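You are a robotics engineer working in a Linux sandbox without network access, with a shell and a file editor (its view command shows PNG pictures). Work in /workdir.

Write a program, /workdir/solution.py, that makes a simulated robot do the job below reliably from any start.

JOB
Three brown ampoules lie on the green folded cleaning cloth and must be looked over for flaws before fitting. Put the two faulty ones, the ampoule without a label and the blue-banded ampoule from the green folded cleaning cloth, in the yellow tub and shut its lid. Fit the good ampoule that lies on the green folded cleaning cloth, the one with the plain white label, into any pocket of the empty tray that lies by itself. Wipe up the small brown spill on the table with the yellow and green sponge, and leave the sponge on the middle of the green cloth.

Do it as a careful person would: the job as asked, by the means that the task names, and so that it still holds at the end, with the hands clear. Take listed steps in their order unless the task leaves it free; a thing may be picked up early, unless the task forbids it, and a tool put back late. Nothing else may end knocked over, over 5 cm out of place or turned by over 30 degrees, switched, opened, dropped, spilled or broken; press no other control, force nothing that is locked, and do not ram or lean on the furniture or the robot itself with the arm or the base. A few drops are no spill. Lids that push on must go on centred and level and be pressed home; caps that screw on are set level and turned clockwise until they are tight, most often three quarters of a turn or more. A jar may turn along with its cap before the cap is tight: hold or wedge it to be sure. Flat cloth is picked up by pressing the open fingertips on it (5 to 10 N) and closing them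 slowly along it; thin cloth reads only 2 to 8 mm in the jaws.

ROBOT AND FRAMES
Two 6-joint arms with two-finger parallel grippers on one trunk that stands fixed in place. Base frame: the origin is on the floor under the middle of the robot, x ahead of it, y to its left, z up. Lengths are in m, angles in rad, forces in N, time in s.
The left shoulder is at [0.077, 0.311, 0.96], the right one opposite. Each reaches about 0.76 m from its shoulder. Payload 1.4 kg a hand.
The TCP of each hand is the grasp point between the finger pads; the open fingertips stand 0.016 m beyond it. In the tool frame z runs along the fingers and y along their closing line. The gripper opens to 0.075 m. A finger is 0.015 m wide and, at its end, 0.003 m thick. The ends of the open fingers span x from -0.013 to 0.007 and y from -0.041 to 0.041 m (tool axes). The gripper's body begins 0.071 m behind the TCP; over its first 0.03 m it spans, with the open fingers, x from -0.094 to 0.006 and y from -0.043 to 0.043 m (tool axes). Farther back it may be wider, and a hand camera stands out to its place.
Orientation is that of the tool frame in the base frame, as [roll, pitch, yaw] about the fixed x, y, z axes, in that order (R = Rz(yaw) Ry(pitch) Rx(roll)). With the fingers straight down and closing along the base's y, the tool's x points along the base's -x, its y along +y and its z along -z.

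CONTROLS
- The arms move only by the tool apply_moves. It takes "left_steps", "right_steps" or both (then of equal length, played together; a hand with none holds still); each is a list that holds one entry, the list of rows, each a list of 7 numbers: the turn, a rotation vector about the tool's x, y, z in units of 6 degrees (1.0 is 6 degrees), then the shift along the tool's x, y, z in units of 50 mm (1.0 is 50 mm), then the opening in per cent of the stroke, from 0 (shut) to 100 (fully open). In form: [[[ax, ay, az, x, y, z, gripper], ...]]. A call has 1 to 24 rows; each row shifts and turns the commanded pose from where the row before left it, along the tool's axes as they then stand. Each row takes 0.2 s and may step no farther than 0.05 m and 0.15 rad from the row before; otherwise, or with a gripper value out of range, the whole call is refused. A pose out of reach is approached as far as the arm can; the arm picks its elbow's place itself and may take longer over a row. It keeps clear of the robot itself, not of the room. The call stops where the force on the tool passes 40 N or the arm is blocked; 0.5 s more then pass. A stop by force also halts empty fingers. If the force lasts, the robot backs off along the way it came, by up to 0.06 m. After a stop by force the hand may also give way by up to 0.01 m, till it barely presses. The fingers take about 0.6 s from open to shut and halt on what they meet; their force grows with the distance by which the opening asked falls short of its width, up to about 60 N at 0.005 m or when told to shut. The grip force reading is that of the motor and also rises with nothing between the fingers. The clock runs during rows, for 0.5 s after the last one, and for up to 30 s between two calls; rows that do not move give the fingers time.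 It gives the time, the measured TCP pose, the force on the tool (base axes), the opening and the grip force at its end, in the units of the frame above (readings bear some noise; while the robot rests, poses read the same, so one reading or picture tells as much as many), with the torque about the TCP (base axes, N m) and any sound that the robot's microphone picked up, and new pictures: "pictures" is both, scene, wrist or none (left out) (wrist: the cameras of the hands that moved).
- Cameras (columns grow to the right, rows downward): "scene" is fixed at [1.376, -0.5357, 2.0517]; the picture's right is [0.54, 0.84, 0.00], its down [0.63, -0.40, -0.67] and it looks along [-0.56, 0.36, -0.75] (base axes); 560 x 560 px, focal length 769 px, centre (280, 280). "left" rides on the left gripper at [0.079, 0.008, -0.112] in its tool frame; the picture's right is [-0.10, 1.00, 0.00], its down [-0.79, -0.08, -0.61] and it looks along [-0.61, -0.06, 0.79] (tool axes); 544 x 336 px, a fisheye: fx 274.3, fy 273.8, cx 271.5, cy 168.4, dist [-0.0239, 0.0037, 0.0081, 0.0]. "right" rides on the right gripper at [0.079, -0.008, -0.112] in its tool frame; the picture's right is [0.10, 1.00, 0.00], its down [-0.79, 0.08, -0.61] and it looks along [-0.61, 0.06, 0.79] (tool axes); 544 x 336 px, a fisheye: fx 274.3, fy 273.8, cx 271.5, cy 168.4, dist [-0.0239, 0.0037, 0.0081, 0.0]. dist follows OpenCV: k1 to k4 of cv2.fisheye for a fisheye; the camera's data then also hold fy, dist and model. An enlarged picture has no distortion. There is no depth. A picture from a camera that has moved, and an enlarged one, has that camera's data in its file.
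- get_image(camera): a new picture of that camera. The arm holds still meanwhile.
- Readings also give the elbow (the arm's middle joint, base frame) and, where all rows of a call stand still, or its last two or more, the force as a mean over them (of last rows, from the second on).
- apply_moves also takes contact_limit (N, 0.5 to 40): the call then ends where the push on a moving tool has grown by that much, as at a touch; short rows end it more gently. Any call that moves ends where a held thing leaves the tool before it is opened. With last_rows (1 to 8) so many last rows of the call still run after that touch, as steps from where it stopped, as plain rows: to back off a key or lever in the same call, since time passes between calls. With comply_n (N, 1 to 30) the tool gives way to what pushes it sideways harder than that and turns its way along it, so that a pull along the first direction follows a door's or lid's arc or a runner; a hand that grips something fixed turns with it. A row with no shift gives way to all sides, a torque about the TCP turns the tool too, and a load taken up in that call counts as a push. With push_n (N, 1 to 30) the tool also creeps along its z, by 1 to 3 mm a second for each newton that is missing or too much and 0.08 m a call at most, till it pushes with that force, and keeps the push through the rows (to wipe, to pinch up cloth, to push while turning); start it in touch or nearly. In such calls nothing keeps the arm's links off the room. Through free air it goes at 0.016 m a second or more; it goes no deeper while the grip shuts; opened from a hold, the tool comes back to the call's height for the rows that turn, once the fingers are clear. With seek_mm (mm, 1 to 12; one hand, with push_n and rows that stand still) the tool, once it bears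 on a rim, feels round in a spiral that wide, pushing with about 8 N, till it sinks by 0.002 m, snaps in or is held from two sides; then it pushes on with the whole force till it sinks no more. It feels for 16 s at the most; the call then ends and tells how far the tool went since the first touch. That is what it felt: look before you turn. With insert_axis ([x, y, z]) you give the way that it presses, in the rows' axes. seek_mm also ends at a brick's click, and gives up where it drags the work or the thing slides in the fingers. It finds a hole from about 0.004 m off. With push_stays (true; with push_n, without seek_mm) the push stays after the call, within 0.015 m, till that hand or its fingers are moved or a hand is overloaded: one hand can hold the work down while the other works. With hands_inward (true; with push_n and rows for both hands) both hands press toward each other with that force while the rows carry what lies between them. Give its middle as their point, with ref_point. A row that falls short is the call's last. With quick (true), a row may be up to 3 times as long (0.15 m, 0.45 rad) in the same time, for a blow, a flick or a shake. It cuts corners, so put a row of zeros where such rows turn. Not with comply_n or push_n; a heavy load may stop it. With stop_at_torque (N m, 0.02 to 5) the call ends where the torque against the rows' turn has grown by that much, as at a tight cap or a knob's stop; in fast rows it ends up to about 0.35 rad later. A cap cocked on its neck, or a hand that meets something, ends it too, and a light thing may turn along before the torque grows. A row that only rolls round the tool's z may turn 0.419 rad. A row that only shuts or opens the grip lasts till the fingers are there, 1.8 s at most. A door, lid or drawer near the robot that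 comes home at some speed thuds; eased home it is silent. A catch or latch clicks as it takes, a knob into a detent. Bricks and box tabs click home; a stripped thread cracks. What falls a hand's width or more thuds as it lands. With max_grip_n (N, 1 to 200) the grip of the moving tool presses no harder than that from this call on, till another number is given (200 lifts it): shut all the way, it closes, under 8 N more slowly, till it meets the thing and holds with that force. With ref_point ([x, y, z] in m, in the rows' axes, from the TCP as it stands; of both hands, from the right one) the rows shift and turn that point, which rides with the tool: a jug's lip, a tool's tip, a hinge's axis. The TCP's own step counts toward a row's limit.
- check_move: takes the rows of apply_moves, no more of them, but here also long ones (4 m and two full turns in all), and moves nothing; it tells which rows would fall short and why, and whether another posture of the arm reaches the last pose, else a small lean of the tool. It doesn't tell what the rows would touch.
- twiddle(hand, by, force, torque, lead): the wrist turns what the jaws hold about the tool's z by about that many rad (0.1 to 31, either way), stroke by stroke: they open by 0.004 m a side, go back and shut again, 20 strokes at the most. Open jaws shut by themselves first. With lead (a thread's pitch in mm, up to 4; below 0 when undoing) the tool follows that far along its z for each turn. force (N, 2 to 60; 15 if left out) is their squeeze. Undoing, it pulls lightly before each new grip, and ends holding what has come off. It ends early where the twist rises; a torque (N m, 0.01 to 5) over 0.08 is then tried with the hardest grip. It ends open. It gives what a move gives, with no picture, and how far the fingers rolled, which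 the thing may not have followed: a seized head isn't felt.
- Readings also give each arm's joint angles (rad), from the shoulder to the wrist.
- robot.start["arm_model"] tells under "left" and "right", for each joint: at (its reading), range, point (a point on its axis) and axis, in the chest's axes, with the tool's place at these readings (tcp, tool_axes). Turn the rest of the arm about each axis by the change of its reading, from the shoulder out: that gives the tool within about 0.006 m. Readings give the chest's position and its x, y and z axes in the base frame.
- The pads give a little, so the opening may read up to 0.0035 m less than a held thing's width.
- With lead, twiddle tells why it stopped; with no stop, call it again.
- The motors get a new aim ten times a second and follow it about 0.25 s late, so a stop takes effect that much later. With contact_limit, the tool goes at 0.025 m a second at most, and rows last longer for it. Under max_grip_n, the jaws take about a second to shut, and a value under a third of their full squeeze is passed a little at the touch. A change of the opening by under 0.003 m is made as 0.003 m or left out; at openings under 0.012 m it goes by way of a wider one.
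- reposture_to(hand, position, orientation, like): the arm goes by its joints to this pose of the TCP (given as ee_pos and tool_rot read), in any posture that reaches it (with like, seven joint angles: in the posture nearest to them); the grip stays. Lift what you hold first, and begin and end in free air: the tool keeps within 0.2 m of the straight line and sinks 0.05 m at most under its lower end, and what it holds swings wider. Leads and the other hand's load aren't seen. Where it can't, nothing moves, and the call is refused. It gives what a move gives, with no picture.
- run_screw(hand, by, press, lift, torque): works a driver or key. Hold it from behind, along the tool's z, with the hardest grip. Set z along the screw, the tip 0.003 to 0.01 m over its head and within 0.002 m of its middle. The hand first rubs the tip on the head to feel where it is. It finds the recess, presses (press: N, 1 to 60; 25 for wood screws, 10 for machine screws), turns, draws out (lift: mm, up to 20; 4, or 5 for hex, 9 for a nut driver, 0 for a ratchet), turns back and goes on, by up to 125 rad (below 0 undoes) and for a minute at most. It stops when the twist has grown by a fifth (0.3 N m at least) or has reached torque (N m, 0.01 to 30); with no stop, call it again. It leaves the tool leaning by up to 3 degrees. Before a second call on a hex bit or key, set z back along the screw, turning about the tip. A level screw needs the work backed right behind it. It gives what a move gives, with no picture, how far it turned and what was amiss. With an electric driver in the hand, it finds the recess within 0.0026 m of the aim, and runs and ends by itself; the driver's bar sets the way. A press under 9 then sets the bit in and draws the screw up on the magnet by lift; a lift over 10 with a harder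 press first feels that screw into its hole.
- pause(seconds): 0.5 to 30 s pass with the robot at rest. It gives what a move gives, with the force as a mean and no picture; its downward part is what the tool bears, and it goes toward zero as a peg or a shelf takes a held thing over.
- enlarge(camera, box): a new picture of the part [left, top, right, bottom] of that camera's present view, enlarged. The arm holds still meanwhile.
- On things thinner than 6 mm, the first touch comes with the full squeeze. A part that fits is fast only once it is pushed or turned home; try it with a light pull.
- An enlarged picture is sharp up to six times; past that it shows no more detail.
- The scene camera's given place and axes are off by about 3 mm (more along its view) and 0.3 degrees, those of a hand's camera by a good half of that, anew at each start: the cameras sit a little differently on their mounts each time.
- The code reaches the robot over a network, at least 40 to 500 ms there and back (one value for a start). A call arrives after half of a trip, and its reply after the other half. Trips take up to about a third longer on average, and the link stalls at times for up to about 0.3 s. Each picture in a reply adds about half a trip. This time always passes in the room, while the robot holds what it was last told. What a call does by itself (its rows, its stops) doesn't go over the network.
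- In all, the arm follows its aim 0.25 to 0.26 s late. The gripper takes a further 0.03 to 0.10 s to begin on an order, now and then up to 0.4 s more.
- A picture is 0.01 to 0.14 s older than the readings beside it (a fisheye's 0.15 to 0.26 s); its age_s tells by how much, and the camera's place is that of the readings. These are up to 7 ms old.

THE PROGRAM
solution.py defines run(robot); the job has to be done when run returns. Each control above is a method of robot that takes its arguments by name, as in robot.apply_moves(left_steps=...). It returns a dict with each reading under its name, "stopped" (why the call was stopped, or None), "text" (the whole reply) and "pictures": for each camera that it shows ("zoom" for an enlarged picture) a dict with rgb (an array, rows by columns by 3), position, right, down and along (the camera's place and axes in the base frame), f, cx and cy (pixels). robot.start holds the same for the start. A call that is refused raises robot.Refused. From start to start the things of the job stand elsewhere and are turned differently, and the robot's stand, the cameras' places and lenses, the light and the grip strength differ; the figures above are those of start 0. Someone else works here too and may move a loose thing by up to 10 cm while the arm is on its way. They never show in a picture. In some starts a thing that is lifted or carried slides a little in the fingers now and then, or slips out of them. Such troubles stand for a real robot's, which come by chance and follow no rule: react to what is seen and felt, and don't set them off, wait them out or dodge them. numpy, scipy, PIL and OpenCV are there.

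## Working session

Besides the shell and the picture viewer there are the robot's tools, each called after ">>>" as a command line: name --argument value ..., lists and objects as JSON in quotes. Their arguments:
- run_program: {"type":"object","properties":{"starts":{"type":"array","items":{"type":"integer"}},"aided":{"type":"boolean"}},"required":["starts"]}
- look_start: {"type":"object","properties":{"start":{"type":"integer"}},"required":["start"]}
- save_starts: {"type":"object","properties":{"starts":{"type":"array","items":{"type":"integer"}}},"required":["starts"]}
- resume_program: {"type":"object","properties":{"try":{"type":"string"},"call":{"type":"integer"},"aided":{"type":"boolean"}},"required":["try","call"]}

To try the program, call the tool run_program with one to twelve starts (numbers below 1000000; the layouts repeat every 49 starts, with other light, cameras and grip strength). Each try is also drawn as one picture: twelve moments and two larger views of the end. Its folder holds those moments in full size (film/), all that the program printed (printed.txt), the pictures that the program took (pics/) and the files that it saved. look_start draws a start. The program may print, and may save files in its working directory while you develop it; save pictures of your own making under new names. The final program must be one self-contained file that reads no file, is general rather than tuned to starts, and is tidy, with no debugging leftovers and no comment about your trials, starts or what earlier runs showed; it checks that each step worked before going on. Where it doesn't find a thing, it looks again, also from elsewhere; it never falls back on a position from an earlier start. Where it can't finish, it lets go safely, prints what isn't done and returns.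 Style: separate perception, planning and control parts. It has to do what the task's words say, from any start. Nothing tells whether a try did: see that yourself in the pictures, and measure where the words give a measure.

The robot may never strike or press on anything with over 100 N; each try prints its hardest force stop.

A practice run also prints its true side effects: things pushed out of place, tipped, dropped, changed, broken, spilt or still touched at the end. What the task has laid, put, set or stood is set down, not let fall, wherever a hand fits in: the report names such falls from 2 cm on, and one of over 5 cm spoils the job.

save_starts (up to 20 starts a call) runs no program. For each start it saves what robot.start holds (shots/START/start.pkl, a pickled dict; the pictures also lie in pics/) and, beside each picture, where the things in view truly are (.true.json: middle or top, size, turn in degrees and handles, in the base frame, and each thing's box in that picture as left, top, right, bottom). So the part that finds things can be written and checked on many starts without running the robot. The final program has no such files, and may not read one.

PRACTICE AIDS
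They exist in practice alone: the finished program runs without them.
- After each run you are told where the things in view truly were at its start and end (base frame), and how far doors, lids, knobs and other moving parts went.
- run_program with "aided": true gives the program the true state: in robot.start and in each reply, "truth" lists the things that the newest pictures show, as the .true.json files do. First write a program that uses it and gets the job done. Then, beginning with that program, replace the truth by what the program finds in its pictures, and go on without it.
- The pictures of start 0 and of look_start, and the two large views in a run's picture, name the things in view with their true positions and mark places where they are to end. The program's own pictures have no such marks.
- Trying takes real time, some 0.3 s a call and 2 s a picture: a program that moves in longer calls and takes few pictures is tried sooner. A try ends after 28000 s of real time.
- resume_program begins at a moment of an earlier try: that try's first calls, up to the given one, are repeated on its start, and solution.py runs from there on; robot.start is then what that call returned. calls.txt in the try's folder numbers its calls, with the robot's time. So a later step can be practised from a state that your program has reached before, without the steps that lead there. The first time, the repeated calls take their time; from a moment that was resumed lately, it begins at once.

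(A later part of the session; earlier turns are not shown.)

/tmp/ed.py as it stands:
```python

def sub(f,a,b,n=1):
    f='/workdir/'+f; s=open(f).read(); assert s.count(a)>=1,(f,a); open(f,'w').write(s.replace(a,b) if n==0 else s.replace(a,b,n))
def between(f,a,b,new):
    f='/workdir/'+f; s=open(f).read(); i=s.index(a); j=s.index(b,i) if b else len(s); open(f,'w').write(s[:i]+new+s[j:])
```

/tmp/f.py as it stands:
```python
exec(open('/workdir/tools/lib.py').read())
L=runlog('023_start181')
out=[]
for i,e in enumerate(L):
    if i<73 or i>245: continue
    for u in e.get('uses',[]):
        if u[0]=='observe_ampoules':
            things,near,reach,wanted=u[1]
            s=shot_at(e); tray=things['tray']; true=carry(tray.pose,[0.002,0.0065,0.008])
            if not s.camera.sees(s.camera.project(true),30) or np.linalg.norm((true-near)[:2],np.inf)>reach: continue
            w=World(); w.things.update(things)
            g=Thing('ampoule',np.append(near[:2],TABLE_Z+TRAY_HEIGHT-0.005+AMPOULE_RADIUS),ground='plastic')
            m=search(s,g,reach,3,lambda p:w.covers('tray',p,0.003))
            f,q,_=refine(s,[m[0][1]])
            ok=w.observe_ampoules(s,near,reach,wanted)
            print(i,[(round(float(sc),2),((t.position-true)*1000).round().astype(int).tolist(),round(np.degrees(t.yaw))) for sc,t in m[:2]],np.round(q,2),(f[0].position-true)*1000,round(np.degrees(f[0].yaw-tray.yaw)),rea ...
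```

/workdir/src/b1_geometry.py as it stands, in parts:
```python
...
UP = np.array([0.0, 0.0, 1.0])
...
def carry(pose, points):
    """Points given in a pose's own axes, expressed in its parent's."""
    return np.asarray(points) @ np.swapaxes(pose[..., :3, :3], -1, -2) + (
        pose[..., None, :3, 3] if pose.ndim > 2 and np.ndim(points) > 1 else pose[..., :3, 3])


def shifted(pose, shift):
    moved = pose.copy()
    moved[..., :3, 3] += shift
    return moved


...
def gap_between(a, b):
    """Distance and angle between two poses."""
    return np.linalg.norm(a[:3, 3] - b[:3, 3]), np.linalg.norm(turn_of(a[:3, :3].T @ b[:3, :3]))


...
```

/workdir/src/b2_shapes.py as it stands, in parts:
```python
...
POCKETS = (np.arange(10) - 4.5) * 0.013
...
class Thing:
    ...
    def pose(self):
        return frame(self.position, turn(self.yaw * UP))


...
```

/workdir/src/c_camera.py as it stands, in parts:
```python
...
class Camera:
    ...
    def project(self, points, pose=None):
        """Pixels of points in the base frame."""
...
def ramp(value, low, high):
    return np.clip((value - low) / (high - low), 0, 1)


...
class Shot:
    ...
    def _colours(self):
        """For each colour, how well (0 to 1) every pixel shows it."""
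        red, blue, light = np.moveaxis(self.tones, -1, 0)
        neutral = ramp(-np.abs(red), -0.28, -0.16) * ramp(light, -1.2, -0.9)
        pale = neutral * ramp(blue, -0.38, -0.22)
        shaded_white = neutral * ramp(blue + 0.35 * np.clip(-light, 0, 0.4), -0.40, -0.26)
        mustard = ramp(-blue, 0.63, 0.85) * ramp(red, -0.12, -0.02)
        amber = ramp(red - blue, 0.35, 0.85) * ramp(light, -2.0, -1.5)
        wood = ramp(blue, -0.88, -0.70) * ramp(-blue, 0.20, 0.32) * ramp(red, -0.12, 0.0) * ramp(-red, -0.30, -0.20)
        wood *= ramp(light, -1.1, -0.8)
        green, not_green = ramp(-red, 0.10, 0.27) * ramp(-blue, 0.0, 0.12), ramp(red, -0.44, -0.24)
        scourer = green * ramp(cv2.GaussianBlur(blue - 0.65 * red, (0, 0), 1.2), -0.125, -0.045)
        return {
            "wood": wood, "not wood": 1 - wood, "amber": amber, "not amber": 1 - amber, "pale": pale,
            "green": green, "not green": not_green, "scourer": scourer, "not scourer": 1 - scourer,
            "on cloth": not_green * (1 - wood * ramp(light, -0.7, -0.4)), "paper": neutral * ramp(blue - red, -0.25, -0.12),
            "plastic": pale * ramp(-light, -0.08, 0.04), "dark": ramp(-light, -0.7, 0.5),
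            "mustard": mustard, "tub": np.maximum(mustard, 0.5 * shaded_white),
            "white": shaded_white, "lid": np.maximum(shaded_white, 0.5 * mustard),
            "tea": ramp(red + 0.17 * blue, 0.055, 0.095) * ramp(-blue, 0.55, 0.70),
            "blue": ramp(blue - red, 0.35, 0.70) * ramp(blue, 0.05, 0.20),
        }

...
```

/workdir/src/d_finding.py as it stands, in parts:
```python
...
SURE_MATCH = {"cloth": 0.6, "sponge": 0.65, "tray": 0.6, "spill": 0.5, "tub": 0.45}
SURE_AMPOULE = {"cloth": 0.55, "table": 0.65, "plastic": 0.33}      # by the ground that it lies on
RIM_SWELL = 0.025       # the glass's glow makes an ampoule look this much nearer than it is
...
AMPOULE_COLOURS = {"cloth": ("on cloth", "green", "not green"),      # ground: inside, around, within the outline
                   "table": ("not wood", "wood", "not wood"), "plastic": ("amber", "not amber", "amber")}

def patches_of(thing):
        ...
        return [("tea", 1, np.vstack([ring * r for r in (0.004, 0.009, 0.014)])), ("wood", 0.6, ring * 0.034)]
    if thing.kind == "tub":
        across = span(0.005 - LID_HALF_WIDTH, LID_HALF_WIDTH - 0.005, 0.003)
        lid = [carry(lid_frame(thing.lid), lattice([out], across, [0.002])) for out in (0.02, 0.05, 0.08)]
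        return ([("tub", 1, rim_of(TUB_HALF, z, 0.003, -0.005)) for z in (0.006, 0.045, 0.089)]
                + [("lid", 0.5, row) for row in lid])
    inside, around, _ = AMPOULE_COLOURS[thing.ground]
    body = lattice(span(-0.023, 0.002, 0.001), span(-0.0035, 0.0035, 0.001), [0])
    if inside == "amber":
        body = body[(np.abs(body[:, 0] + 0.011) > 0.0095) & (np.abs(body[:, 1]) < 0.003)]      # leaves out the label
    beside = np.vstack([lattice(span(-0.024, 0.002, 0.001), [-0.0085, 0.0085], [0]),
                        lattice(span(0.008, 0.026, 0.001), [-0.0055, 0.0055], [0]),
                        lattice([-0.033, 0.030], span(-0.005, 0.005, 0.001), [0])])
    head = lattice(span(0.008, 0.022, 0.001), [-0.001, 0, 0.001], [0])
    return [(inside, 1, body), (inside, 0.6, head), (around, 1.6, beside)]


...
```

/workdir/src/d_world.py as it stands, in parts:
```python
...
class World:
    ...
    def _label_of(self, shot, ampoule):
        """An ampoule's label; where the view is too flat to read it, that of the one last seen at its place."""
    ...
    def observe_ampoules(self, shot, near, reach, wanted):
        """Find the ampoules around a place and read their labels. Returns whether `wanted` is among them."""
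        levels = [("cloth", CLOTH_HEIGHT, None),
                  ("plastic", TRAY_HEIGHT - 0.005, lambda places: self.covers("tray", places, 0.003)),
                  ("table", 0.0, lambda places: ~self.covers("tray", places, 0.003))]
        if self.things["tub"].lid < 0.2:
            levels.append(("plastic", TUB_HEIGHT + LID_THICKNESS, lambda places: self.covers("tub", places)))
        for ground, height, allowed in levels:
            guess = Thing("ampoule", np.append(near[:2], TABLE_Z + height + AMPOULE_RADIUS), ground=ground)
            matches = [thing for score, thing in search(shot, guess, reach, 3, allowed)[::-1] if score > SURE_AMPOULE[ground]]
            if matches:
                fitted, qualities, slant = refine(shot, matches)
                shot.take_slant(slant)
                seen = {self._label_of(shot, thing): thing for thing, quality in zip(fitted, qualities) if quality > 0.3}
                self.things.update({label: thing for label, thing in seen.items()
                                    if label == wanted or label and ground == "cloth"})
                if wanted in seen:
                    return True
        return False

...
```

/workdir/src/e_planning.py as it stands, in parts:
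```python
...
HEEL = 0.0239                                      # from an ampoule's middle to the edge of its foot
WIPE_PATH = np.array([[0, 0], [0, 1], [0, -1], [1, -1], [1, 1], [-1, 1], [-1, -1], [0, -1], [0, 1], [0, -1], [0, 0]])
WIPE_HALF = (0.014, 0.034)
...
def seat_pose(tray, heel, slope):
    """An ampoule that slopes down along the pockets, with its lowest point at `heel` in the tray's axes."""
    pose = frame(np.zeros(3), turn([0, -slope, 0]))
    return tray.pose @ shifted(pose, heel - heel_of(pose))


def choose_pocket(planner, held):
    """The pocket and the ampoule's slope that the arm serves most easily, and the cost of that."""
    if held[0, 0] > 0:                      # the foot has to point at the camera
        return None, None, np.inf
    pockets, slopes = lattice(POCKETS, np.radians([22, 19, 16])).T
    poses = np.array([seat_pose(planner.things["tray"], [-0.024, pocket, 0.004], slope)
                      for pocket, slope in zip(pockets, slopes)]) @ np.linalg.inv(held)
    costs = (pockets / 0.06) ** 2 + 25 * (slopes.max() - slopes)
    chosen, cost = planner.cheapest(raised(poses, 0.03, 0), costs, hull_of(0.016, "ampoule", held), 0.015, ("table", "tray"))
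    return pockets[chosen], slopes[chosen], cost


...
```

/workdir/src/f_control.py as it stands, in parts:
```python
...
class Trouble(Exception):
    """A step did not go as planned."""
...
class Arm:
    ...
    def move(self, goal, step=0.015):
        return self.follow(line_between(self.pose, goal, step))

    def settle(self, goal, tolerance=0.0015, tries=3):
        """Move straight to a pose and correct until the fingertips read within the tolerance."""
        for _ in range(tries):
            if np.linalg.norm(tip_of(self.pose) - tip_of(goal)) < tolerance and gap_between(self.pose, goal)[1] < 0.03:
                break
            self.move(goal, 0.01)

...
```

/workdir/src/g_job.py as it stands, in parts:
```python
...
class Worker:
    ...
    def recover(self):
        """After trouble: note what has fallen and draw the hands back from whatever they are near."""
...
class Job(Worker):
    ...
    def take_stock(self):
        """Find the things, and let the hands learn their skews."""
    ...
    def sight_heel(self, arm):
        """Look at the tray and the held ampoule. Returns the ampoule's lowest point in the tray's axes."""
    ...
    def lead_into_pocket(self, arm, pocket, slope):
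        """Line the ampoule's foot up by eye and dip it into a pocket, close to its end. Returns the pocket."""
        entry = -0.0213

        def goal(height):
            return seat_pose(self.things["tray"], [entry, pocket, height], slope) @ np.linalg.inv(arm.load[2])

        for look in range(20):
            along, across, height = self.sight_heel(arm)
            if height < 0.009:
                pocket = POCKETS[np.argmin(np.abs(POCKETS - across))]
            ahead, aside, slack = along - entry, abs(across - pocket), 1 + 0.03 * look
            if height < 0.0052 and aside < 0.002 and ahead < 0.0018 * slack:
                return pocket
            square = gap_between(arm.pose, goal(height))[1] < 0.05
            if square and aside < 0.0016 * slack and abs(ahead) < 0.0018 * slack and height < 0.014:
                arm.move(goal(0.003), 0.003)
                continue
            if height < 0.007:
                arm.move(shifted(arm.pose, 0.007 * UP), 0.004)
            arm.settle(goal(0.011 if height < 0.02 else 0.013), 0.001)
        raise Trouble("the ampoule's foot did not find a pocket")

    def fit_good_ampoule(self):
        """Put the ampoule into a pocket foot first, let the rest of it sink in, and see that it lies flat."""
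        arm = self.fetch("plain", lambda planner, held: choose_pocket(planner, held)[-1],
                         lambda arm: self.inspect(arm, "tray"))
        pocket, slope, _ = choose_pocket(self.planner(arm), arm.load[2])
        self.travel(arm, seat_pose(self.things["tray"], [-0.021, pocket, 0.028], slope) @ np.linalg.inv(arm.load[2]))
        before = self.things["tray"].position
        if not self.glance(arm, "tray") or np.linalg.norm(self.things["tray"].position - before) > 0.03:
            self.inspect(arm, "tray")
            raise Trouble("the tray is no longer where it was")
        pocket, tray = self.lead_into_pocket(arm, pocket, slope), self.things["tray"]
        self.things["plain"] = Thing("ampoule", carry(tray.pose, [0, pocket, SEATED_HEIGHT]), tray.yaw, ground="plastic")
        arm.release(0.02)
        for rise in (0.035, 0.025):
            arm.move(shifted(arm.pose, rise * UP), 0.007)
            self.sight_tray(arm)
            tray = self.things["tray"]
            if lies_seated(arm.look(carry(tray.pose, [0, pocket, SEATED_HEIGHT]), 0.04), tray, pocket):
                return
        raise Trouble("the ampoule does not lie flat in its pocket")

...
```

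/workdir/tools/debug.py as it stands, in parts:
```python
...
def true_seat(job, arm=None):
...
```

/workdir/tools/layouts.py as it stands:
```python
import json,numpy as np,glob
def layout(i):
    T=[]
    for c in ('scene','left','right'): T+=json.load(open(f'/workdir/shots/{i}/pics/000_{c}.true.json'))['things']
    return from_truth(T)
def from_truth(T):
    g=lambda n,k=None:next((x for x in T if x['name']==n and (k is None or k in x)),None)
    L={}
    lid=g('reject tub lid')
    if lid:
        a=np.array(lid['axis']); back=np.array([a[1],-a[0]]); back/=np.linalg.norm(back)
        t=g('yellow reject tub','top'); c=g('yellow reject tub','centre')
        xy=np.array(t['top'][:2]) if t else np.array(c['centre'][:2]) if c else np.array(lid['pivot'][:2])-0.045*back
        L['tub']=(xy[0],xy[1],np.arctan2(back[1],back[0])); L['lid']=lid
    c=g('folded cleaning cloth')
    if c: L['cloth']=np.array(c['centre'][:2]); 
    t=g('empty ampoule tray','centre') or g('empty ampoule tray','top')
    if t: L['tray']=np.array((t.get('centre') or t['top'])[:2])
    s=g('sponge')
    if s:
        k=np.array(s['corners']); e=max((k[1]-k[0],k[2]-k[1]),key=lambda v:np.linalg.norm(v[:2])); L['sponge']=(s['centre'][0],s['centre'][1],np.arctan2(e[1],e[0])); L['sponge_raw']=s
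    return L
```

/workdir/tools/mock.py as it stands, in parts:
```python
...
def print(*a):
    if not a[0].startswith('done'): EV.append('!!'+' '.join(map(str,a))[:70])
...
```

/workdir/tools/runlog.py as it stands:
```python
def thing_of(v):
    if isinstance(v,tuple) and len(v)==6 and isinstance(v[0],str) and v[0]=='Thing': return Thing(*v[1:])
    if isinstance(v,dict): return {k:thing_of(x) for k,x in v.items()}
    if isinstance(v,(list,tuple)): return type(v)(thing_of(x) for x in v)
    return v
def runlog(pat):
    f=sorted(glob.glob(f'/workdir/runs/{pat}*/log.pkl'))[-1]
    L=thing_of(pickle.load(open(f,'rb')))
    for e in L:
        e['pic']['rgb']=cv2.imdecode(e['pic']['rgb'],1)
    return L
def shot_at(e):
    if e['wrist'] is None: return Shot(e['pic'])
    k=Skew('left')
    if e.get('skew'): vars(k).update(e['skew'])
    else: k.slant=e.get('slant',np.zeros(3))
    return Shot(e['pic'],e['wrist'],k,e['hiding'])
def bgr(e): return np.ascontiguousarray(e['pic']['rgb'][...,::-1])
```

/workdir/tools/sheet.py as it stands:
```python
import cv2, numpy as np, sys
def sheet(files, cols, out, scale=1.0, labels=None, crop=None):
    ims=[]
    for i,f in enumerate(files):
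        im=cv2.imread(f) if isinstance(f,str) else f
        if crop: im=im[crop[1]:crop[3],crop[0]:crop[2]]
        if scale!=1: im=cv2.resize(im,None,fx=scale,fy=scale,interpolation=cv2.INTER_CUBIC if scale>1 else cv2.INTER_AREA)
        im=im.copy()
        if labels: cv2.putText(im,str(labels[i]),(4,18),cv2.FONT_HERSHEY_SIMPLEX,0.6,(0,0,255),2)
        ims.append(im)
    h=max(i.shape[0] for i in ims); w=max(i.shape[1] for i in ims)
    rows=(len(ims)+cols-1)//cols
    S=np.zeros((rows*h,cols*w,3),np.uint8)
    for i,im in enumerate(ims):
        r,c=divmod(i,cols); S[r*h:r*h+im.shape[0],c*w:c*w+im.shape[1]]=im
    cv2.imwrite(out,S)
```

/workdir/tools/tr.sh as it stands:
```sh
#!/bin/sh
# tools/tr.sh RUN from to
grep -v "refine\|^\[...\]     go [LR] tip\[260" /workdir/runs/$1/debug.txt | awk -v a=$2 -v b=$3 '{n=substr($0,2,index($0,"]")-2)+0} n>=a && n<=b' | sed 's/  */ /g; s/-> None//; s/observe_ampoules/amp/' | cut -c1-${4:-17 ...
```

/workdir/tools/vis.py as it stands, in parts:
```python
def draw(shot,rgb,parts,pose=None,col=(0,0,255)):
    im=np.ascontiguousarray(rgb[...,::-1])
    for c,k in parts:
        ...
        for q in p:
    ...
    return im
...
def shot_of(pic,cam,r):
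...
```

```bash
cd /workdir && cat > /tmp/g.py <<'E'
exec(open('/workdir/tools/lib.py').read())
cases=[('023_start181',74),('023_start181',81),('023_start181',89),('023_start165',29),('023_start172',35),('022_start55',33),('022_start91',41)]
rows=[]
for r,i in cases:
    e=runlog(r)[i]; s=shot_at(e); u=e['uses'][0]
    true=carry(u[1][0]['tray'].pose,[0.002,0.0065,0.008]) if u[0]=='observe_ampoules' else carry(u[1][0].pose,[0,u[1][1],0.006])
    px=s.camera.project(true).astype(int); rr=int(0.04*s.camera.focal[0]/np.linalg.norm(true-s.camera.pose[:3,3])); sl=(slice(max(px[1]-rr,0),px[1]+rr),slice(max(px[0]-rr,0),px[0]+rr))
    red,blue,light=np.moveaxis(s.tones,-1,0)
    g=np.maximum(ramp(red-blue,0.15,0.4)*np.maximum(ramp(red,0.16,0.26),ramp(-light,0.45,0.7)),ramp(-light,1.1,1.4))
    G=lambda a:cv2.cvtColor((255*a)[sl].astype(np.uint8),cv2.COLOR_GRAY2BGR)
    rows.append([cv2.resize(x,(220,220)) for x in (bgr(e)[sl],G(ramp(red,-0.2,0.6)),G(ramp(-light,-0.2,1.8)),G(g))])
sheet([o[k] for k in range(4) for o in rows],len(cases),'/tmp/v.png',1,['']*28)
E
python3 /tmp/g.py
```

```text
(no output)
```

View /tmp/v.png

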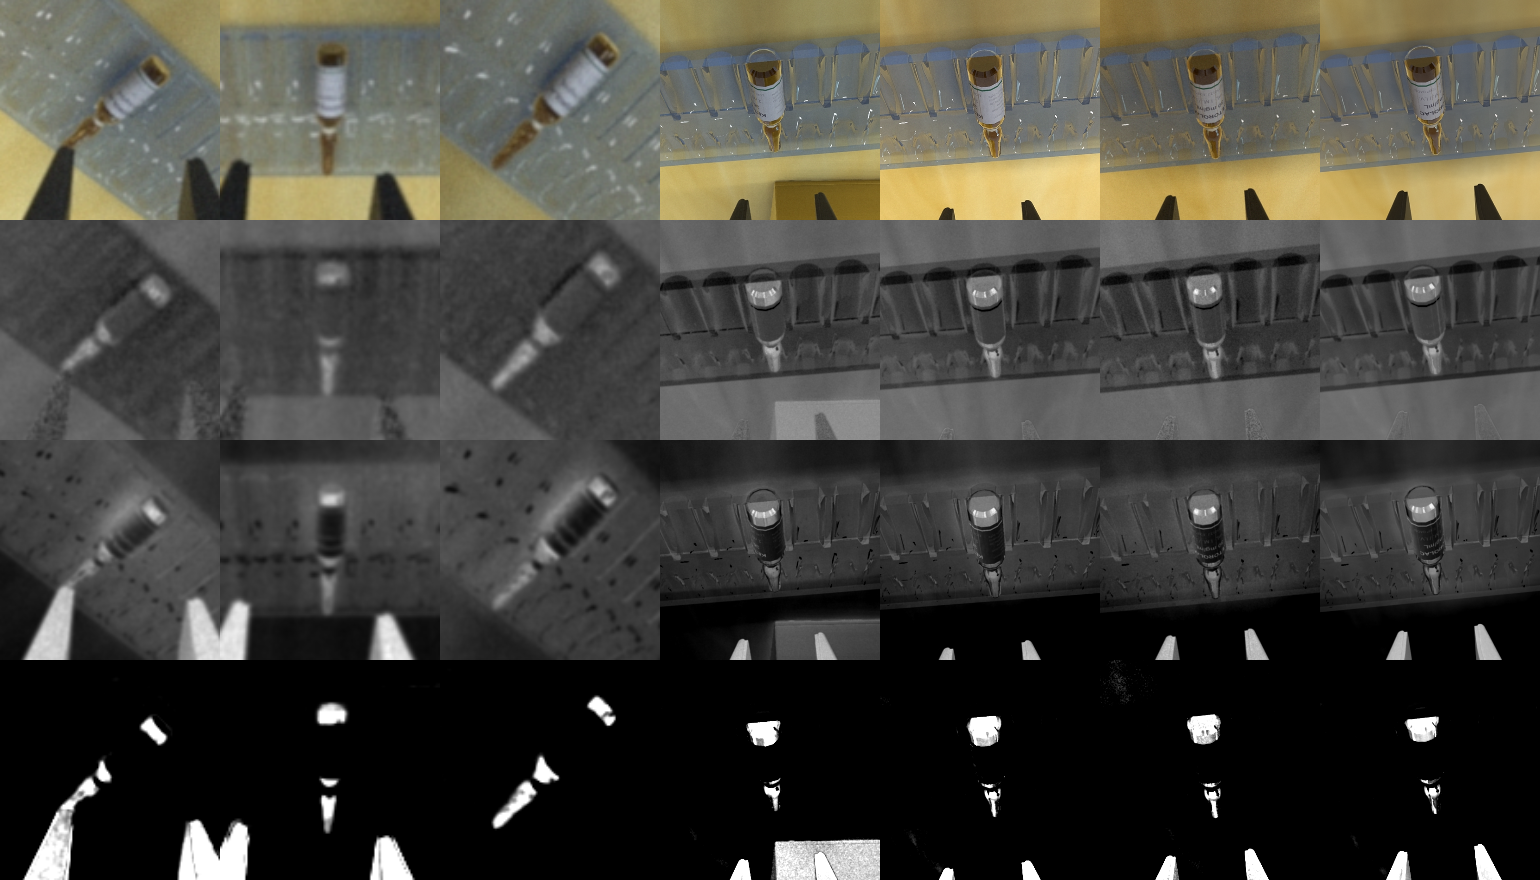

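```bash
cd /workdir && python3 - <<'E'
exec(open('/tmp/ed.py').read())
f='src/c_camera.py'
sub(f,'''        wood = ramp(blue, -0.88, -0.70) * ramp(-blue''','''        glass = ramp(red - blue, 0.15, 0.4) * np.maximum(ramp(red, 0.16, 0.26), ramp(-light, 0.45, 0.7))
        glass = np.maximum(glass, ramp(-light, 1.1, 1.4))
        wood = ramp(blue, -0.88, -0.70) * ramp(-blue''')
sub(f,'"amber": amber, "not amber": 1 - amber,','"amber": amber, "glass": glass, "not glass": 1 - glass,')
sub('src/d_finding.py','("amber", "not amber", "amber")','("glass", "not glass", "glass")')
sub('src/d_finding.py','if inside == "amber":','if inside == "glass":')
sub('src/d_finding.py','"plastic": 0.33}','"plastic": 0.4}')
E
python3 /tmp/f.py
```

```text
74 [(0.67, [1, -2, -1], 0), (0.45, [27, -81, -1], -45)] [0.63] [ 0.1549 -0.3644 -0.8   ] 0 plain True plastic
76 [(0.91, [-1, -1, -1], 0), (0.31, [28, -80, -1], -45)] [0.74] [-0.2442 -0.4771 -0.8   ] -1 plain True plastic
81 [(0.62, [26, -81, -1], -45), (0.62, [2, -2, -1], 0)] [0.34] [ 26.3577 -82.8607  -0.8   ] -37 bare True plastic
83 [(0.6, [0, 0, -1], 0), (0.32, [18, -71, -1], 128)] [0.56] [ 0.8365 -0.5777 -0.8   ] 1 plain True plastic
85 [(0.36, [-19, 9, -1], 52), (0.32, [29, 59, -1], -53)] [0.21] [-16.8531   4.4409  -0.8   ] 54 plain False False
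87 [(0.64, [1, -1, -1], 0), (0.46, [27, -81, -1], -45)] [0.61] [-0.1983 -0.3881 -0.8   ] 0 plain True plastic
89 [(0.86, [1, -2, -1], 0), (0.38, [27, -81, -1], -45)] [0.65] [ 0.6397 -1.0102 -0.8   ] 0 plain True plastic
91 [(0.38, [-2, -7, -1], -15), (0.34, [27, -80, -1], -45)] [0.3] [-2.1457 -7.9496 -0.8   ] -18 bare False False
93 [(0.88, [1, -1, -1], 0), (0.41, [27, -81, -1], -45)] [0.6] [ 0.4141 -0.6805 -0.8   ] -2 plain True plastic
95 [(0.23, [-33, 44, -1], -45), (0.22, [21, 60, -1], 142)] [0.] [-32.6815  44.2074  -0.8   ] -43 bare False False
136 [(0.76, [0, -2, -1], -8), (0.27, [-20, 17, -1], -98)] [0.69] [ 1.0737 -1.8176 -0.8   ] -4 plain True plastic
156 [(0.83, [1, -1, -1], 0), (0.38, [27, -80, -1], -45)] [0.62] [ 0.223  -0.7427 -0.8   ] -2 plain True plastic
158 [(0.43, [-1, -6, -1], -15), (0.39, [26, -81, -1], -45)] [0.28] [-1.1077 -5.0455 -0.8   ] -15 plain False False
193 [(0.85, [0, -2, -1], 0), (0.44, [27, -81, -1], -45)] [0.61] [ 0.3626 -0.4895 -0.8   ] -1 plain True plastic
197 [(0.28, [-31, 53, -1], -45), (0.23, [28, 63, -1], 135)] [0.02] [-30.4792  53.4297  -0.8   ] -44 bare False False
203 [(0.42, [-23, -1, -1], -30), (0.4, [0, -4, -1], -8)] [0.] [-23.0501  -1.1656  -0.8   ] -28 plain True plastic
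224 [(0.76, [1, -3, -1], -8), (0.27, [-20, 16, -1], -98)] [0.68] [ 1.105 -1.892 -0.8  ] -4 plain True plastic
240 [(0.84, [0, -1, -1], 0), (0.37, [27, -80, -1], -45)] [0.64] [ 0.2472 -0.6141 -0.8   ] -2 plain True plastic
242 [(0.44, [0, -4, -1], -8), (0.36, [26, -80, -1], -45)] [0.26] [-0.962  -4.6376 -0.8   ] -10 plain False False
```

```bash
cd /workdir && python3 - <<'E'
exec(open('/tmp/ed.py').read())
sub('src/d_finding.py','"plastic": 0.4}','"plastic": 0.5}')
sub('src/d_world.py','''                seen = {self._label_of(shot, thing): thing for thing, quality in zip(fitted, qualities) if quality > 0.3}
''','''                seen = {self._label_of(shot, thing): thing for thing, quality in zip(fitted, qualities)
                        if quality > (0.4 if ground == "plastic" else 0.3)}
''')
f='src/g_job.py'
between(f,'        entry = -0.0213\n','    def fit_good_ampoule','''        dips, steepest = 0, slope + 0.07

        def goal(height):
            return seat_pose(self.things["tray"], [HEEL_ENTRY, pocket, height], slope) @ np.linalg.inv(arm.load[2])

        for look in range(20):
            along, across, height = self.sight_heel(arm)
            if height < 0.009:
                pocket = POCKETS[np.argmin(np.abs(POCKETS - across))]
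            ahead, aside, slack = along - HEEL_ENTRY, abs(across - pocket), 1 + 0.03 * look
            if height < 0.005 + 0.00007 * look and aside < 0.002 and ahead < 0.0016 * slack:
                return pocket
            square = gap_between(arm.pose, goal(height))[1] < 0.05
            if square and aside < 0.0016 * slack and abs(ahead) < 0.0018 * slack and height < 0.014 and dips < 2:
                arm.move(goal(0.003), 0.003)
                dips += 1
                continue
            if dips == 2:                               # the fingertips bear on the tray before the foot is in
                slope = steepest
            if height < 0.008:
                arm.move(shifted(arm.pose, 0.007 * UP), 0.004)
            arm.settle(goal(0.011 if height < 0.02 else 0.013), 0.001)
            dips = 0
        raise Trouble("the ampoule's foot did not find a pocket")

''')
sub(f,"[-0.021, pocket, 0.028]","[HEEL_ENTRY, pocket, 0.028]")
sub('src/e_planning.py',"WIPE_PATH =","HEEL_ENTRY = -0.0218                               # where along a pocket that edge goes in\nWIPE_PATH =")
sub('src/e_planning.py',"[-0.024, pocket, 0.004]","[HEEL_ENTRY - 0.002, pocket, 0.004]")
E
cat > /tmp/x.py <<'E'
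def MAIN(job):
    global HEEL_ENTRY
    job.take_stock()
    for entry in (-0.0218,-0.0175,-0.0218):
        HEEL_ENTRY=entry
        try:
            job.fit_good_ampoule(); print('fit ok',entry,true_seat(None))
        except Trouble as t:
            print('fit failed',entry,t,true_seat(None)); job.recover()
E
./build.sh dev /tmp/x.py
```

```text
1985 solution.py
```

>>> run_program --starts '[181,188]' --aided true

```text
start 181: the program ran to its end; ended at 282 s after 161 calls; force stops 0; side effects: sponge was laid on the spill, not wiped over it; picture: runs/025_start181/film.png
truly, at the start (base frame, m): unlabelled ampoule middle [0.396, 0.17, 0.745], turned -90.0 degrees; yellow reject tub top [0.529, -0.071, 0.723], turned 68.0 degrees; blue-banded ampoule middle [0.396, 0.12, 0.745], turned -90.0 degrees; reject tub lid middle [0.464, -0.044, 0.856], turned to 120.2 degrees (shut 0.0, open 125.0); ampoule middle [0.396, 0.065, 0.745], turned -90.0 degrees; empty ampoule tray top [0.34, -0.08, 0.721], turned -90.0 degrees; sponge middle [0.462, -0.236, 0.736]; folded cleaning cloth middle [0.39, 0.12, 0.73], turned -90.0 degrees; empty ampoule tray middle [0.34, -0.08, 0.723], turned -90.0 degrees; long carton flap middle [0.546, 0.578, 0.874], turned to 128.0 degrees (shut 0.0, open 170.0); yellow reject tub middle [0.53, -0.071, 0.767], turned 68.0 degrees; short carton flap middle [0.414, 0.741, 0.824], turned to 3.9 degrees (shut 0.0, open 170.0); ampoule middle [0.508, 0.728, 0.784], turned 27.0 degrees
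truly, at the end (base frame, m): unlabelled ampoule middle [0.396, 0.167, 0.745], turned -90.0 degrees; yellow reject tub top [0.529, -0.071, 0.723], turned 68.0 degrees; blue-banded ampoule middle [0.396, 0.118, 0.745], turned -90.0 degrees; reject tub lid middle [0.464, -0.044, 0.856], turned to 120.2 degrees (shut 0.0, open 125.0); ampoule middle [0.346, -0.057, 0.728], turned 74.0 degrees; empty ampoule tray top [0.335, -0.076, 0.721], turned -100.0 degrees; sponge middle [0.462, -0.236, 0.736]; folded cleaning cloth middle [0.39, 0.117, 0.73], turned -90.0 degrees; empty ampoule tray middle [0.335, -0.076, 0.723], turned -100.0 degrees; yellow reject tub middle [0.53, -0.071, 0.767], turned 68.0 degrees; carton side panel middle [0.653, -0.123, 0.721], turned to 86.0 degrees (shut 86.0, open 0.0); carton front panel middle [0.678, -0.121, 0.722], turned to 86.0 degrees (shut 86.0, open 0.0); carton end flap middle [0.689, -0.037, 0.721], turned to 90.0 degrees (shut 0.0, open 92.0); empty ampoule tray middle [0.685, 0.09, 0.744], turned -93.0 degrees; empty ampoule tray middle [0.685, 0.09, 0.737], turned -93.0 degrees; empty ampoule tray middle [0.685, 0.09, 0.73], turned -93.0 degrees
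truly, parts that move: reject tub lid turns from 0 (shut) to 125 (open) degrees: 120.2 at the start, 120.2 to 120.2 on the way, 120.2 at the end; long carton flap turns from 0 (shut) to 170 (open) degrees: 128 at the start, 128 to 128 on the way, 128 at the end; short carton flap turns from 0 (shut) to 170 (open) degrees: 3.9 at the start, 3.9 to 3.9 on the way, 3.9 at the end; carton side panel turns from 86 (shut) to 0 (open) degrees: 1.2 at the start, 1.2 to 86 on the way, 86 at the end; carton front panel turns from 86 (shut) to 0 (open) degrees: 1.2 at the start, 1.2 to 86 on the way, 86 at the end; carton end flap turns from 0 (shut) to 92 (open) degrees: 90 at the start, 0 to 90 on the way, 90 at the end; carton side panel turns from 86 (shut) to 0 (open) degrees: 86 at the start, 86 to 86 on the way, 86 at the end; carton side panel turns from 86 (shut) to 0 (open) degrees: 1.2 at the start, 1.2 to 1.2 on the way, 1.2 at the end
fit ok -0.0218  TRUE [-0.8, -6.0, 6.0] tray [338.0, -77.0]
fit failed -0.0175 the ampoule does not lie flat in its pocket  TRUE [7.4, 18.3, 8.0] tray [335.0, -76.0]
fit failed -0.0218 the grip missed the ampoule  TRUE [7.5, 20.6, 8.0] tray [335.0, -76.0]

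start 188: the program ran to its end; ended at 310 s after 208 calls; force stops 0; side effects: bench tray was pushed out of place; bench tray is still touched; sponge was laid on the spill, not wiped over it; picture: runs/025_start188/film.png
truly, at the start (base frame, m): unlabelled ampoule middle [0.446, 0.22, 0.745], turned -90.0 degrees; yellow reject tub top [0.602, -0.079, 0.723], turned 57.0 degrees; blue-banded ampoule middle [0.446, 0.17, 0.745], turned -90.0 degrees; reject tub lid middle [0.543, -0.041, 0.856], turned to 120.2 degrees (shut 0.0, open 125.0); ampoule middle [0.446, 0.115, 0.745], turned -90.0 degrees; empty ampoule tray top [0.39, -0.03, 0.721], turned -90.0 degrees; sponge middle [0.616, -0.293, 0.736]; folded cleaning cloth middle [0.44, 0.17, 0.73], turned -90.0 degrees; empty ampoule tray middle [0.39, -0.03, 0.723], turned -90.0 degrees; yellow reject tub middle [0.603, -0.08, 0.767], turned 57.0 degrees
truly, at the end (base frame, m): unlabelled ampoule middle [0.446, 0.219, 0.745], turned -90.0 degrees; yellow reject tub top [0.592, -0.078, 0.723], turned 48.0 degrees; blue-banded ampoule middle [0.446, 0.169, 0.745], turned -90.0 degrees; reject tub lid middle [0.538, -0.029, 0.853], turned to 125.0 degrees (shut 0.0, open 125.0); ampoule middle [0.547, -0.152, 0.842], turned 177.0 degrees; empty ampoule tray top [0.541, -0.148, 0.837], turned -22.0 degrees; sponge middle [0.616, -0.293, 0.736]; folded cleaning cloth middle [0.44, 0.169, 0.73], turned -90.0 degrees; empty ampoule tray middle [0.541, -0.149, 0.84], turned -22.0 degrees; yellow reject tub middle [0.593, -0.078, 0.767], turned 48.0 degrees; carton side panel middle [0.703, -0.073, 0.721], turned to 86.0 degrees (shut 86.0, open 0.0); carton end flap middle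 [0.74, -0.211, 0.729], turned to 0.0 degrees (shut 0.0, open 92.0); carton front panel middle [0.728, -0.071, 0.722], turned to 86.0 degrees (shut 86.0, open 0.0); carton side panel middle [0.707, -0.285, 0.73], turned to 1.2 degrees (shut 86.0, open 0.0); carton end flap middle [0.751, -0.153, 0.721], turned to 90.0 degrees (shut 0.0, open 92.0); flat medicine carton middle [0.745, -0.07, 0.72], turned -86.0 degrees
truly, parts that move: reject tub lid turns from 0 (shut) to 125 (open) degrees: 120.2 at the start, 120.2 to 125 on the way, 125 at the end; long carton flap turns from 0 (shut) to 170 (open) degrees: 128 at the start, 128 to 128 on the way, 128 at the end; short carton flap turns from 0 (shut) to 170 (open) degrees: 3.9 at the start, 3.9 to 3.9 on the way, 3.9 at the end; carton side panel turns from 86 (shut) to 0 (open) degrees: 1.2 at the start, 1.2 to 86 on the way, 1.2 at the end; carton side panel turns from 86 (shut) to 0 (open) degrees: 1.2 at the start, 1.2 to 1.2 on the way, 1.2 at the end; carton end flap turns from 0 (shut) to 92 (open) degrees: 0 at the start, 0 to 90 on the way, 0 at the end; carton front panel turns from 86 (shut) to 0 (open) degrees: 1.2 at the start, 1.2 to 86 on the way, 86 at the end; carton side panel turns from 86 (shut) to 0 (open) degrees: 1.2 at the start, 1.2 to 1.2 on the way, 1.2 at the end
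fit ok -0.0218  TRUE [0.0, -7.0, 6.0] tray [389.0, -28.0]
fit failed -0.0175 the grip missed the ampoule 
fit failed -0.0218 no arm can take it there
```

```bash
cd /workdir && tools/tr.sh 025_start181 0 170 165
```

```text
[ 0] > take_stock 
[ 1] sight #0 -> {cloth[401, 120, 720] y0} 
[ 1] sight #0 -> {tub[532, -70, 720] y158 lid121} 
[ 1] sight #0 -> {tray[341, -79, 720] y-0} 
[ 1] sight #0 -> {sponge[465, -237, 720] y8} 
[ 1] sight #0 -> {spill[335, -249, 720] y0} 
[ 2] > inspect R tray
[ 3] go R tip[285, -123, 868] t7  [-3.7, 0.7, -3.6]
[ 5] sight #1 -> {tray[342, -75, 720] y-2, sponge[458, -234, 720] y7} 
[ 6] sight #2 -> {tray[343, -78, 720] y-1} 
[ 8] sight #3 -> {tray[341, -79, 720] y-0} 
[ 8] > inspect L tray
[ 9] go L tip[301, -21, 868] t7  [-0.3, -2.8, 1.6]
[ 11] sight #4 -> {tray[337, -88, 720] y-2} 
[ 12] sight #5 -> {tray[337, -87, 720] y-2} 
[ 12] > inspect R tray
[ 14] go R tip[281, -130, 868] t7  [0.7, 1.2, 2.1]
[ 16] sight #6 -> {tray[342, -76, 720] y-2, sponge[459, -235, 720] y7} 
[ 17] sight #7 -> {tray[343, -78, 720] y-1} 
[ 17] learn  left[-4.6, 5.5, 0.8][51.7, 32.4, 32.9]
[ 17] learn  right[-2.0, -0.5, -0.0][-9.7, 6.9, 15.2]
[ 17] sight #3 -> {cloth[399, 118, 720] y0} 
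[ 17] sight #3 -> {} 
[ 17] sight #3 -> {tray[341, -79, 720] y-0} 
[ 17] sight #3 -> {sponge[465, -237, 720] y8} 
[ 17] > inspect R tub
[ 18] go R tip[462, -104, 940] t13  [-0.0, -0.2, -0.1]
[ 20] sight #8 -> {tub[533, -71, 720] y157 lid121} 
[ 20] > fit_good_ampoule 
[ 20] > find_ampoule plain
[ 22] go L tip[377, 133, 818] t7  [-1.6, -0.8, -1.9]
[ 24] sight #9 -> {cloth[387, 120, 720] y0, tray[337, -80, 720] y-0} 
[ 25] amp #10 plain -> True {ampoule[394, 125, 745] y-1, ampoule[393, 69, 745] y-0, ampoule[395, 175, 745] y0}
[ 25] > inspect L tray
[ 26] go L tip[295, -23, 868] t7  [-0.3, -0.2, -0.9]
[ 28] sight #11 -> {tray[340, -79, 720] y-0} 
[ 28] > pick L plain
[ 29] grip L 0.032  0.0325
[ 30] go L tip[390, 74, 802] t8  [-2.4, -0.4, -2.6]
[ 32] amp #12 plain -> True {ampoule[394, 125, 745] y-1, ampoule[393, 70, 745] y0, ampoule[395, 175, 745] y0}
[ 42] lower L tip[390, 70, 754] t8 0.033 -> True tip[388, 71, 741] t8 F[2.5, -1.1, 7.2]
[ 43] grip L 0 15  0.0093
[ 45] go L tip[337, -86, 757] t22  [1.1, -1.0, 0.8]
[ 47] sight #13 -> {cloth[380, 107, 720] y-7, spill[332, -251, 720] y0, tray[336, -80, 720] y-0, sponge[454, -235, 720] y8} 
[ 48] sight #14 -> {tray[335, -80, 720] y-0} 
[ 49] sight_heel L -> [-17.8, -7.2, 30.6] est [2.9, -7.1, 43.4] held [-1.8, -0.1, 10.4] -1 TRUE [1.0, -7.0, 43.0] tray [340.0, -80.0] ERR [-1.9, 0.1, -0.4]
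[ 54] sight #16 -> {tray[334, -81, 720] y-0} 
[ 55] sight_heel L -> [-22.8, -4.1, 10.8] est [-2.3, -4.0, 24.1] held [-1.2, 0.3, 10.0] -2 TRUE [-3.0, -4.0, 24.0] tray [340.0, -80.0] ERR [-0.7, 0.0, -0.1]
[ 60] sight #18 -> {tray[333, -81, 720] y-0} 
[ 61] sight_heel L -> [-22.2, -7.7, 12.3] est [-1.9, -7.7, 25.9] held [-0.9, 0.3, 9.8] -2 TRUE [-3.0, -8.0, 26.0] tray [340.0, -80.0] ERR [-1.1, -0.3, 0.1]
[ 64] sight #20 -> {tray[333, -80, 720] y-1} 
[ 65] sight_heel L -> [-19.6, -6.9, 0.7] est [0.2, -6.8, 15.0] held [-2.2, -0.0, 11.7] 0 TRUE [-3.0, -7.0, 16.0] tray [339.0, -79.0] ERR [-3.2, -0.2, 1.0]
[ 70] sight #22 -> {tray[333, -77, 720] y-1} 
[ 71] sight_heel L -> [-23.8, -9.7, 12.3] est [-2.9, -9.5, 24.9] held [-1.6, -0.0, 10.2] -2 TRUE [-4.8, -10.1, 25.0] tray [338.0, -77.0] ERR [-1.9, -0.6, 0.1]
[ 76] sight #24 -> {tray[333, -78, 720] y-1} 
[ 77] sight_heel L -> [-21.6, -6.1, 10.9] est [-1.3, -5.9, 24.5] held [-1.0, -0.0, 9.8] -2 TRUE [-1.9, -6.0, 24.0] tray [338.0, -77.0] ERR [-0.6, -0.1, -0.5]
[ 80] sight #26 -> {tray[331, -78, 720] y-2} 
[ 81] sight_heel L -> [-21.1, -7.1, 2.0] est [-1.0, -7.0, 15.9] held [-1.6, -0.2, 10.6] -1 TRUE [-2.8, -7.1, 16.0] tray [338.0, -76.0] ERR [-1.8, -0.1, 0.1]
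[ 82] grip L 0.02  0.0205
[ 85] sight #28 -> {tray[331, -77, 720] y-2} 
[ 86] lies_seated #29 -> True TRUE [-0.8, -6.0, 6.0] tray [338.0, -77.0]
[ 86] PRINT fit ok -0.0218 TRUE [-0.8, -6.0, 6.0] tray [338.0, -77.0]
[ 86] > fit_good_ampoule 
[ 86] > find_ampoule plain
[ 89] go R tip[286, -120, 867] t7  [-2.0, 1.8, -0.7]
[ 91] sight #30 -> {tray[338, -74, 720] y-2, sponge[459, -234, 720] y8} 
[ 92] amp #31 plain -> True {ampoule[394, 125, 745] y-1, ampoule[395, 175, 745] y0, ampoule[337, -80, 727] y-1}
[ 92] > inspect L tray
[ 94] go L tip[295, -17, 868] t7  [-0.3, -1.4, -0.7]
[ 96] sight #32 -> {tray[339, -76, 720] y-2} 
[ 96] > pick L plain
[ 97] grip L 0.032  0.0325
[ 98] go L tip[327, -80, 783] t12  [-1.1, -1.2, 1.6]
[100] sight #33 -> {cloth[386, 116, 720] y0, spill[335, -252, 720] y0, tray[335, -76, 720] y-2, sponge[456, -237, 720] y7} 
[101] amp #34 plain -> True {ampoule[394, 125, 745] y-1, ampoule[395, 175, 745] y0, ampoule[333, -82, 727] y-1}
[107] lower L tip[330, -82, 735] t12 0.033 -> True tip[330, -83, 728] t12 F[-0.4, 0.1, 4.7]
[109] grip L 0 15  0.0093
[111] go L tip[337, -56, 756] t31  [-1.0, 0.9, 0.3]
[113] sight #35 -> {cloth[368, 107, 720] y8, spill[333, -244, 720] y0, tray[331, -75, 720] y-3} 
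[114] sight #36 -> {tray[329, -75, 720] y-3} 
[115] sight_heel L -> [-14.1, 19.5, 28.1] est [7.1, 20.1, 40.4] held [-3.7, 0.0, 13.0] -12 TRUE [7.9, 20.4, 35.0] tray [335.0, -75.0] ERR [0.9, 0.4, -5.4]
[120] sight #38 -> {tray[330, -75, 720] y-3} 
[121] sight_heel L -> [-18.6, 18.4, 9.7] est [2.3, 18.3, 22.3] held [-1.0, 0.3, 15.4] -12 TRUE [4.1, 18.2, 20.0] tray [335.0, -75.0] ERR [1.8, -0.1, -2.3]
[124] sight #40 -> {tray[331, -76, 720] y-2} 
[125] sight_heel L -> [-16.6, 18.5, 4.2] est [4.5, 18.4, 16.5] held [-1.0, 0.2, 15.9] -13 TRUE [5.4, 18.2, 15.0] tray [335.0, -76.0] ERR [0.8, -0.2, -1.5]
[126] grip L 0.02  0.0201
[129] sight #42 -> {tray[331, -76, 720] y-2} 
[130] lies_seated #43 -> False TRUE [7.4, 18.3, 8.0] tray [335.0, -76.0]
[133] sight #44 -> {tray[330, -76, 720] y-2} 
[134] lies_seated #45 -> False TRUE [7.4, 18.3, 8.0] tray [335.0, -76.0]
[134] PRINT fit failed -0.0175 the ampoule does not lie flat in its pocket TRUE [7.4, 18.3, 8.0] tray [335.0, -76.0]
[134] > recover 
[135] > fit_good_ampoule 
[135] > find_ampoule plain
[137] go R tip[289, -95, 867] t7  [-2.2, 0.3, -1.5]
[139] sight #46 -> {tray[335, -73, 720] y-3, sponge[459, -233, 720] y8} 
[140] amp #47 plain -> True {ampoule[394, 125, 745] y-1, ampoule[395, 175, 745] y0, ampoule[343, -54, 727] y-3}
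[140] > inspect L tray
[142] go L tip[293, -16, 868] t7  [0.7, -6.2, 2.3]
[144] sight #48 -> {tray[337, -76, 720] y-2} 
[144] > pick L plain
[145] grip L 0.032  0.0322
[146] go L tip[334, -52, 783] t12  [-1.0, -2.4, 1.7]
[148] sight #49 -> {cloth[389, 113, 720] y0, spill[335, -252, 720] y0, tray[333, -76, 720] y-2} 
[149] amp #50 plain -> True {ampoule[394, 125, 745] y-1, ampoule[395, 175, 745] y0, ampoule[343, -58, 727] y-6}
[155] lower L tip[340, -58, 735] t12 0.033 -> True tip[341, -59, 728] t12 F[0.7, -0.6, 5.9]
[157] grip L 0 15  0.0143
[158] grip L 0.032  0.0313
[159] PRINT fit failed -0.0218 the grip missed the ampoule TRUE [7.5, 20.6, 8.0] tray [335.0, -76.0]
[159] > recover 
[161] cpu 14.025053228 wall 514.1543641090393
```

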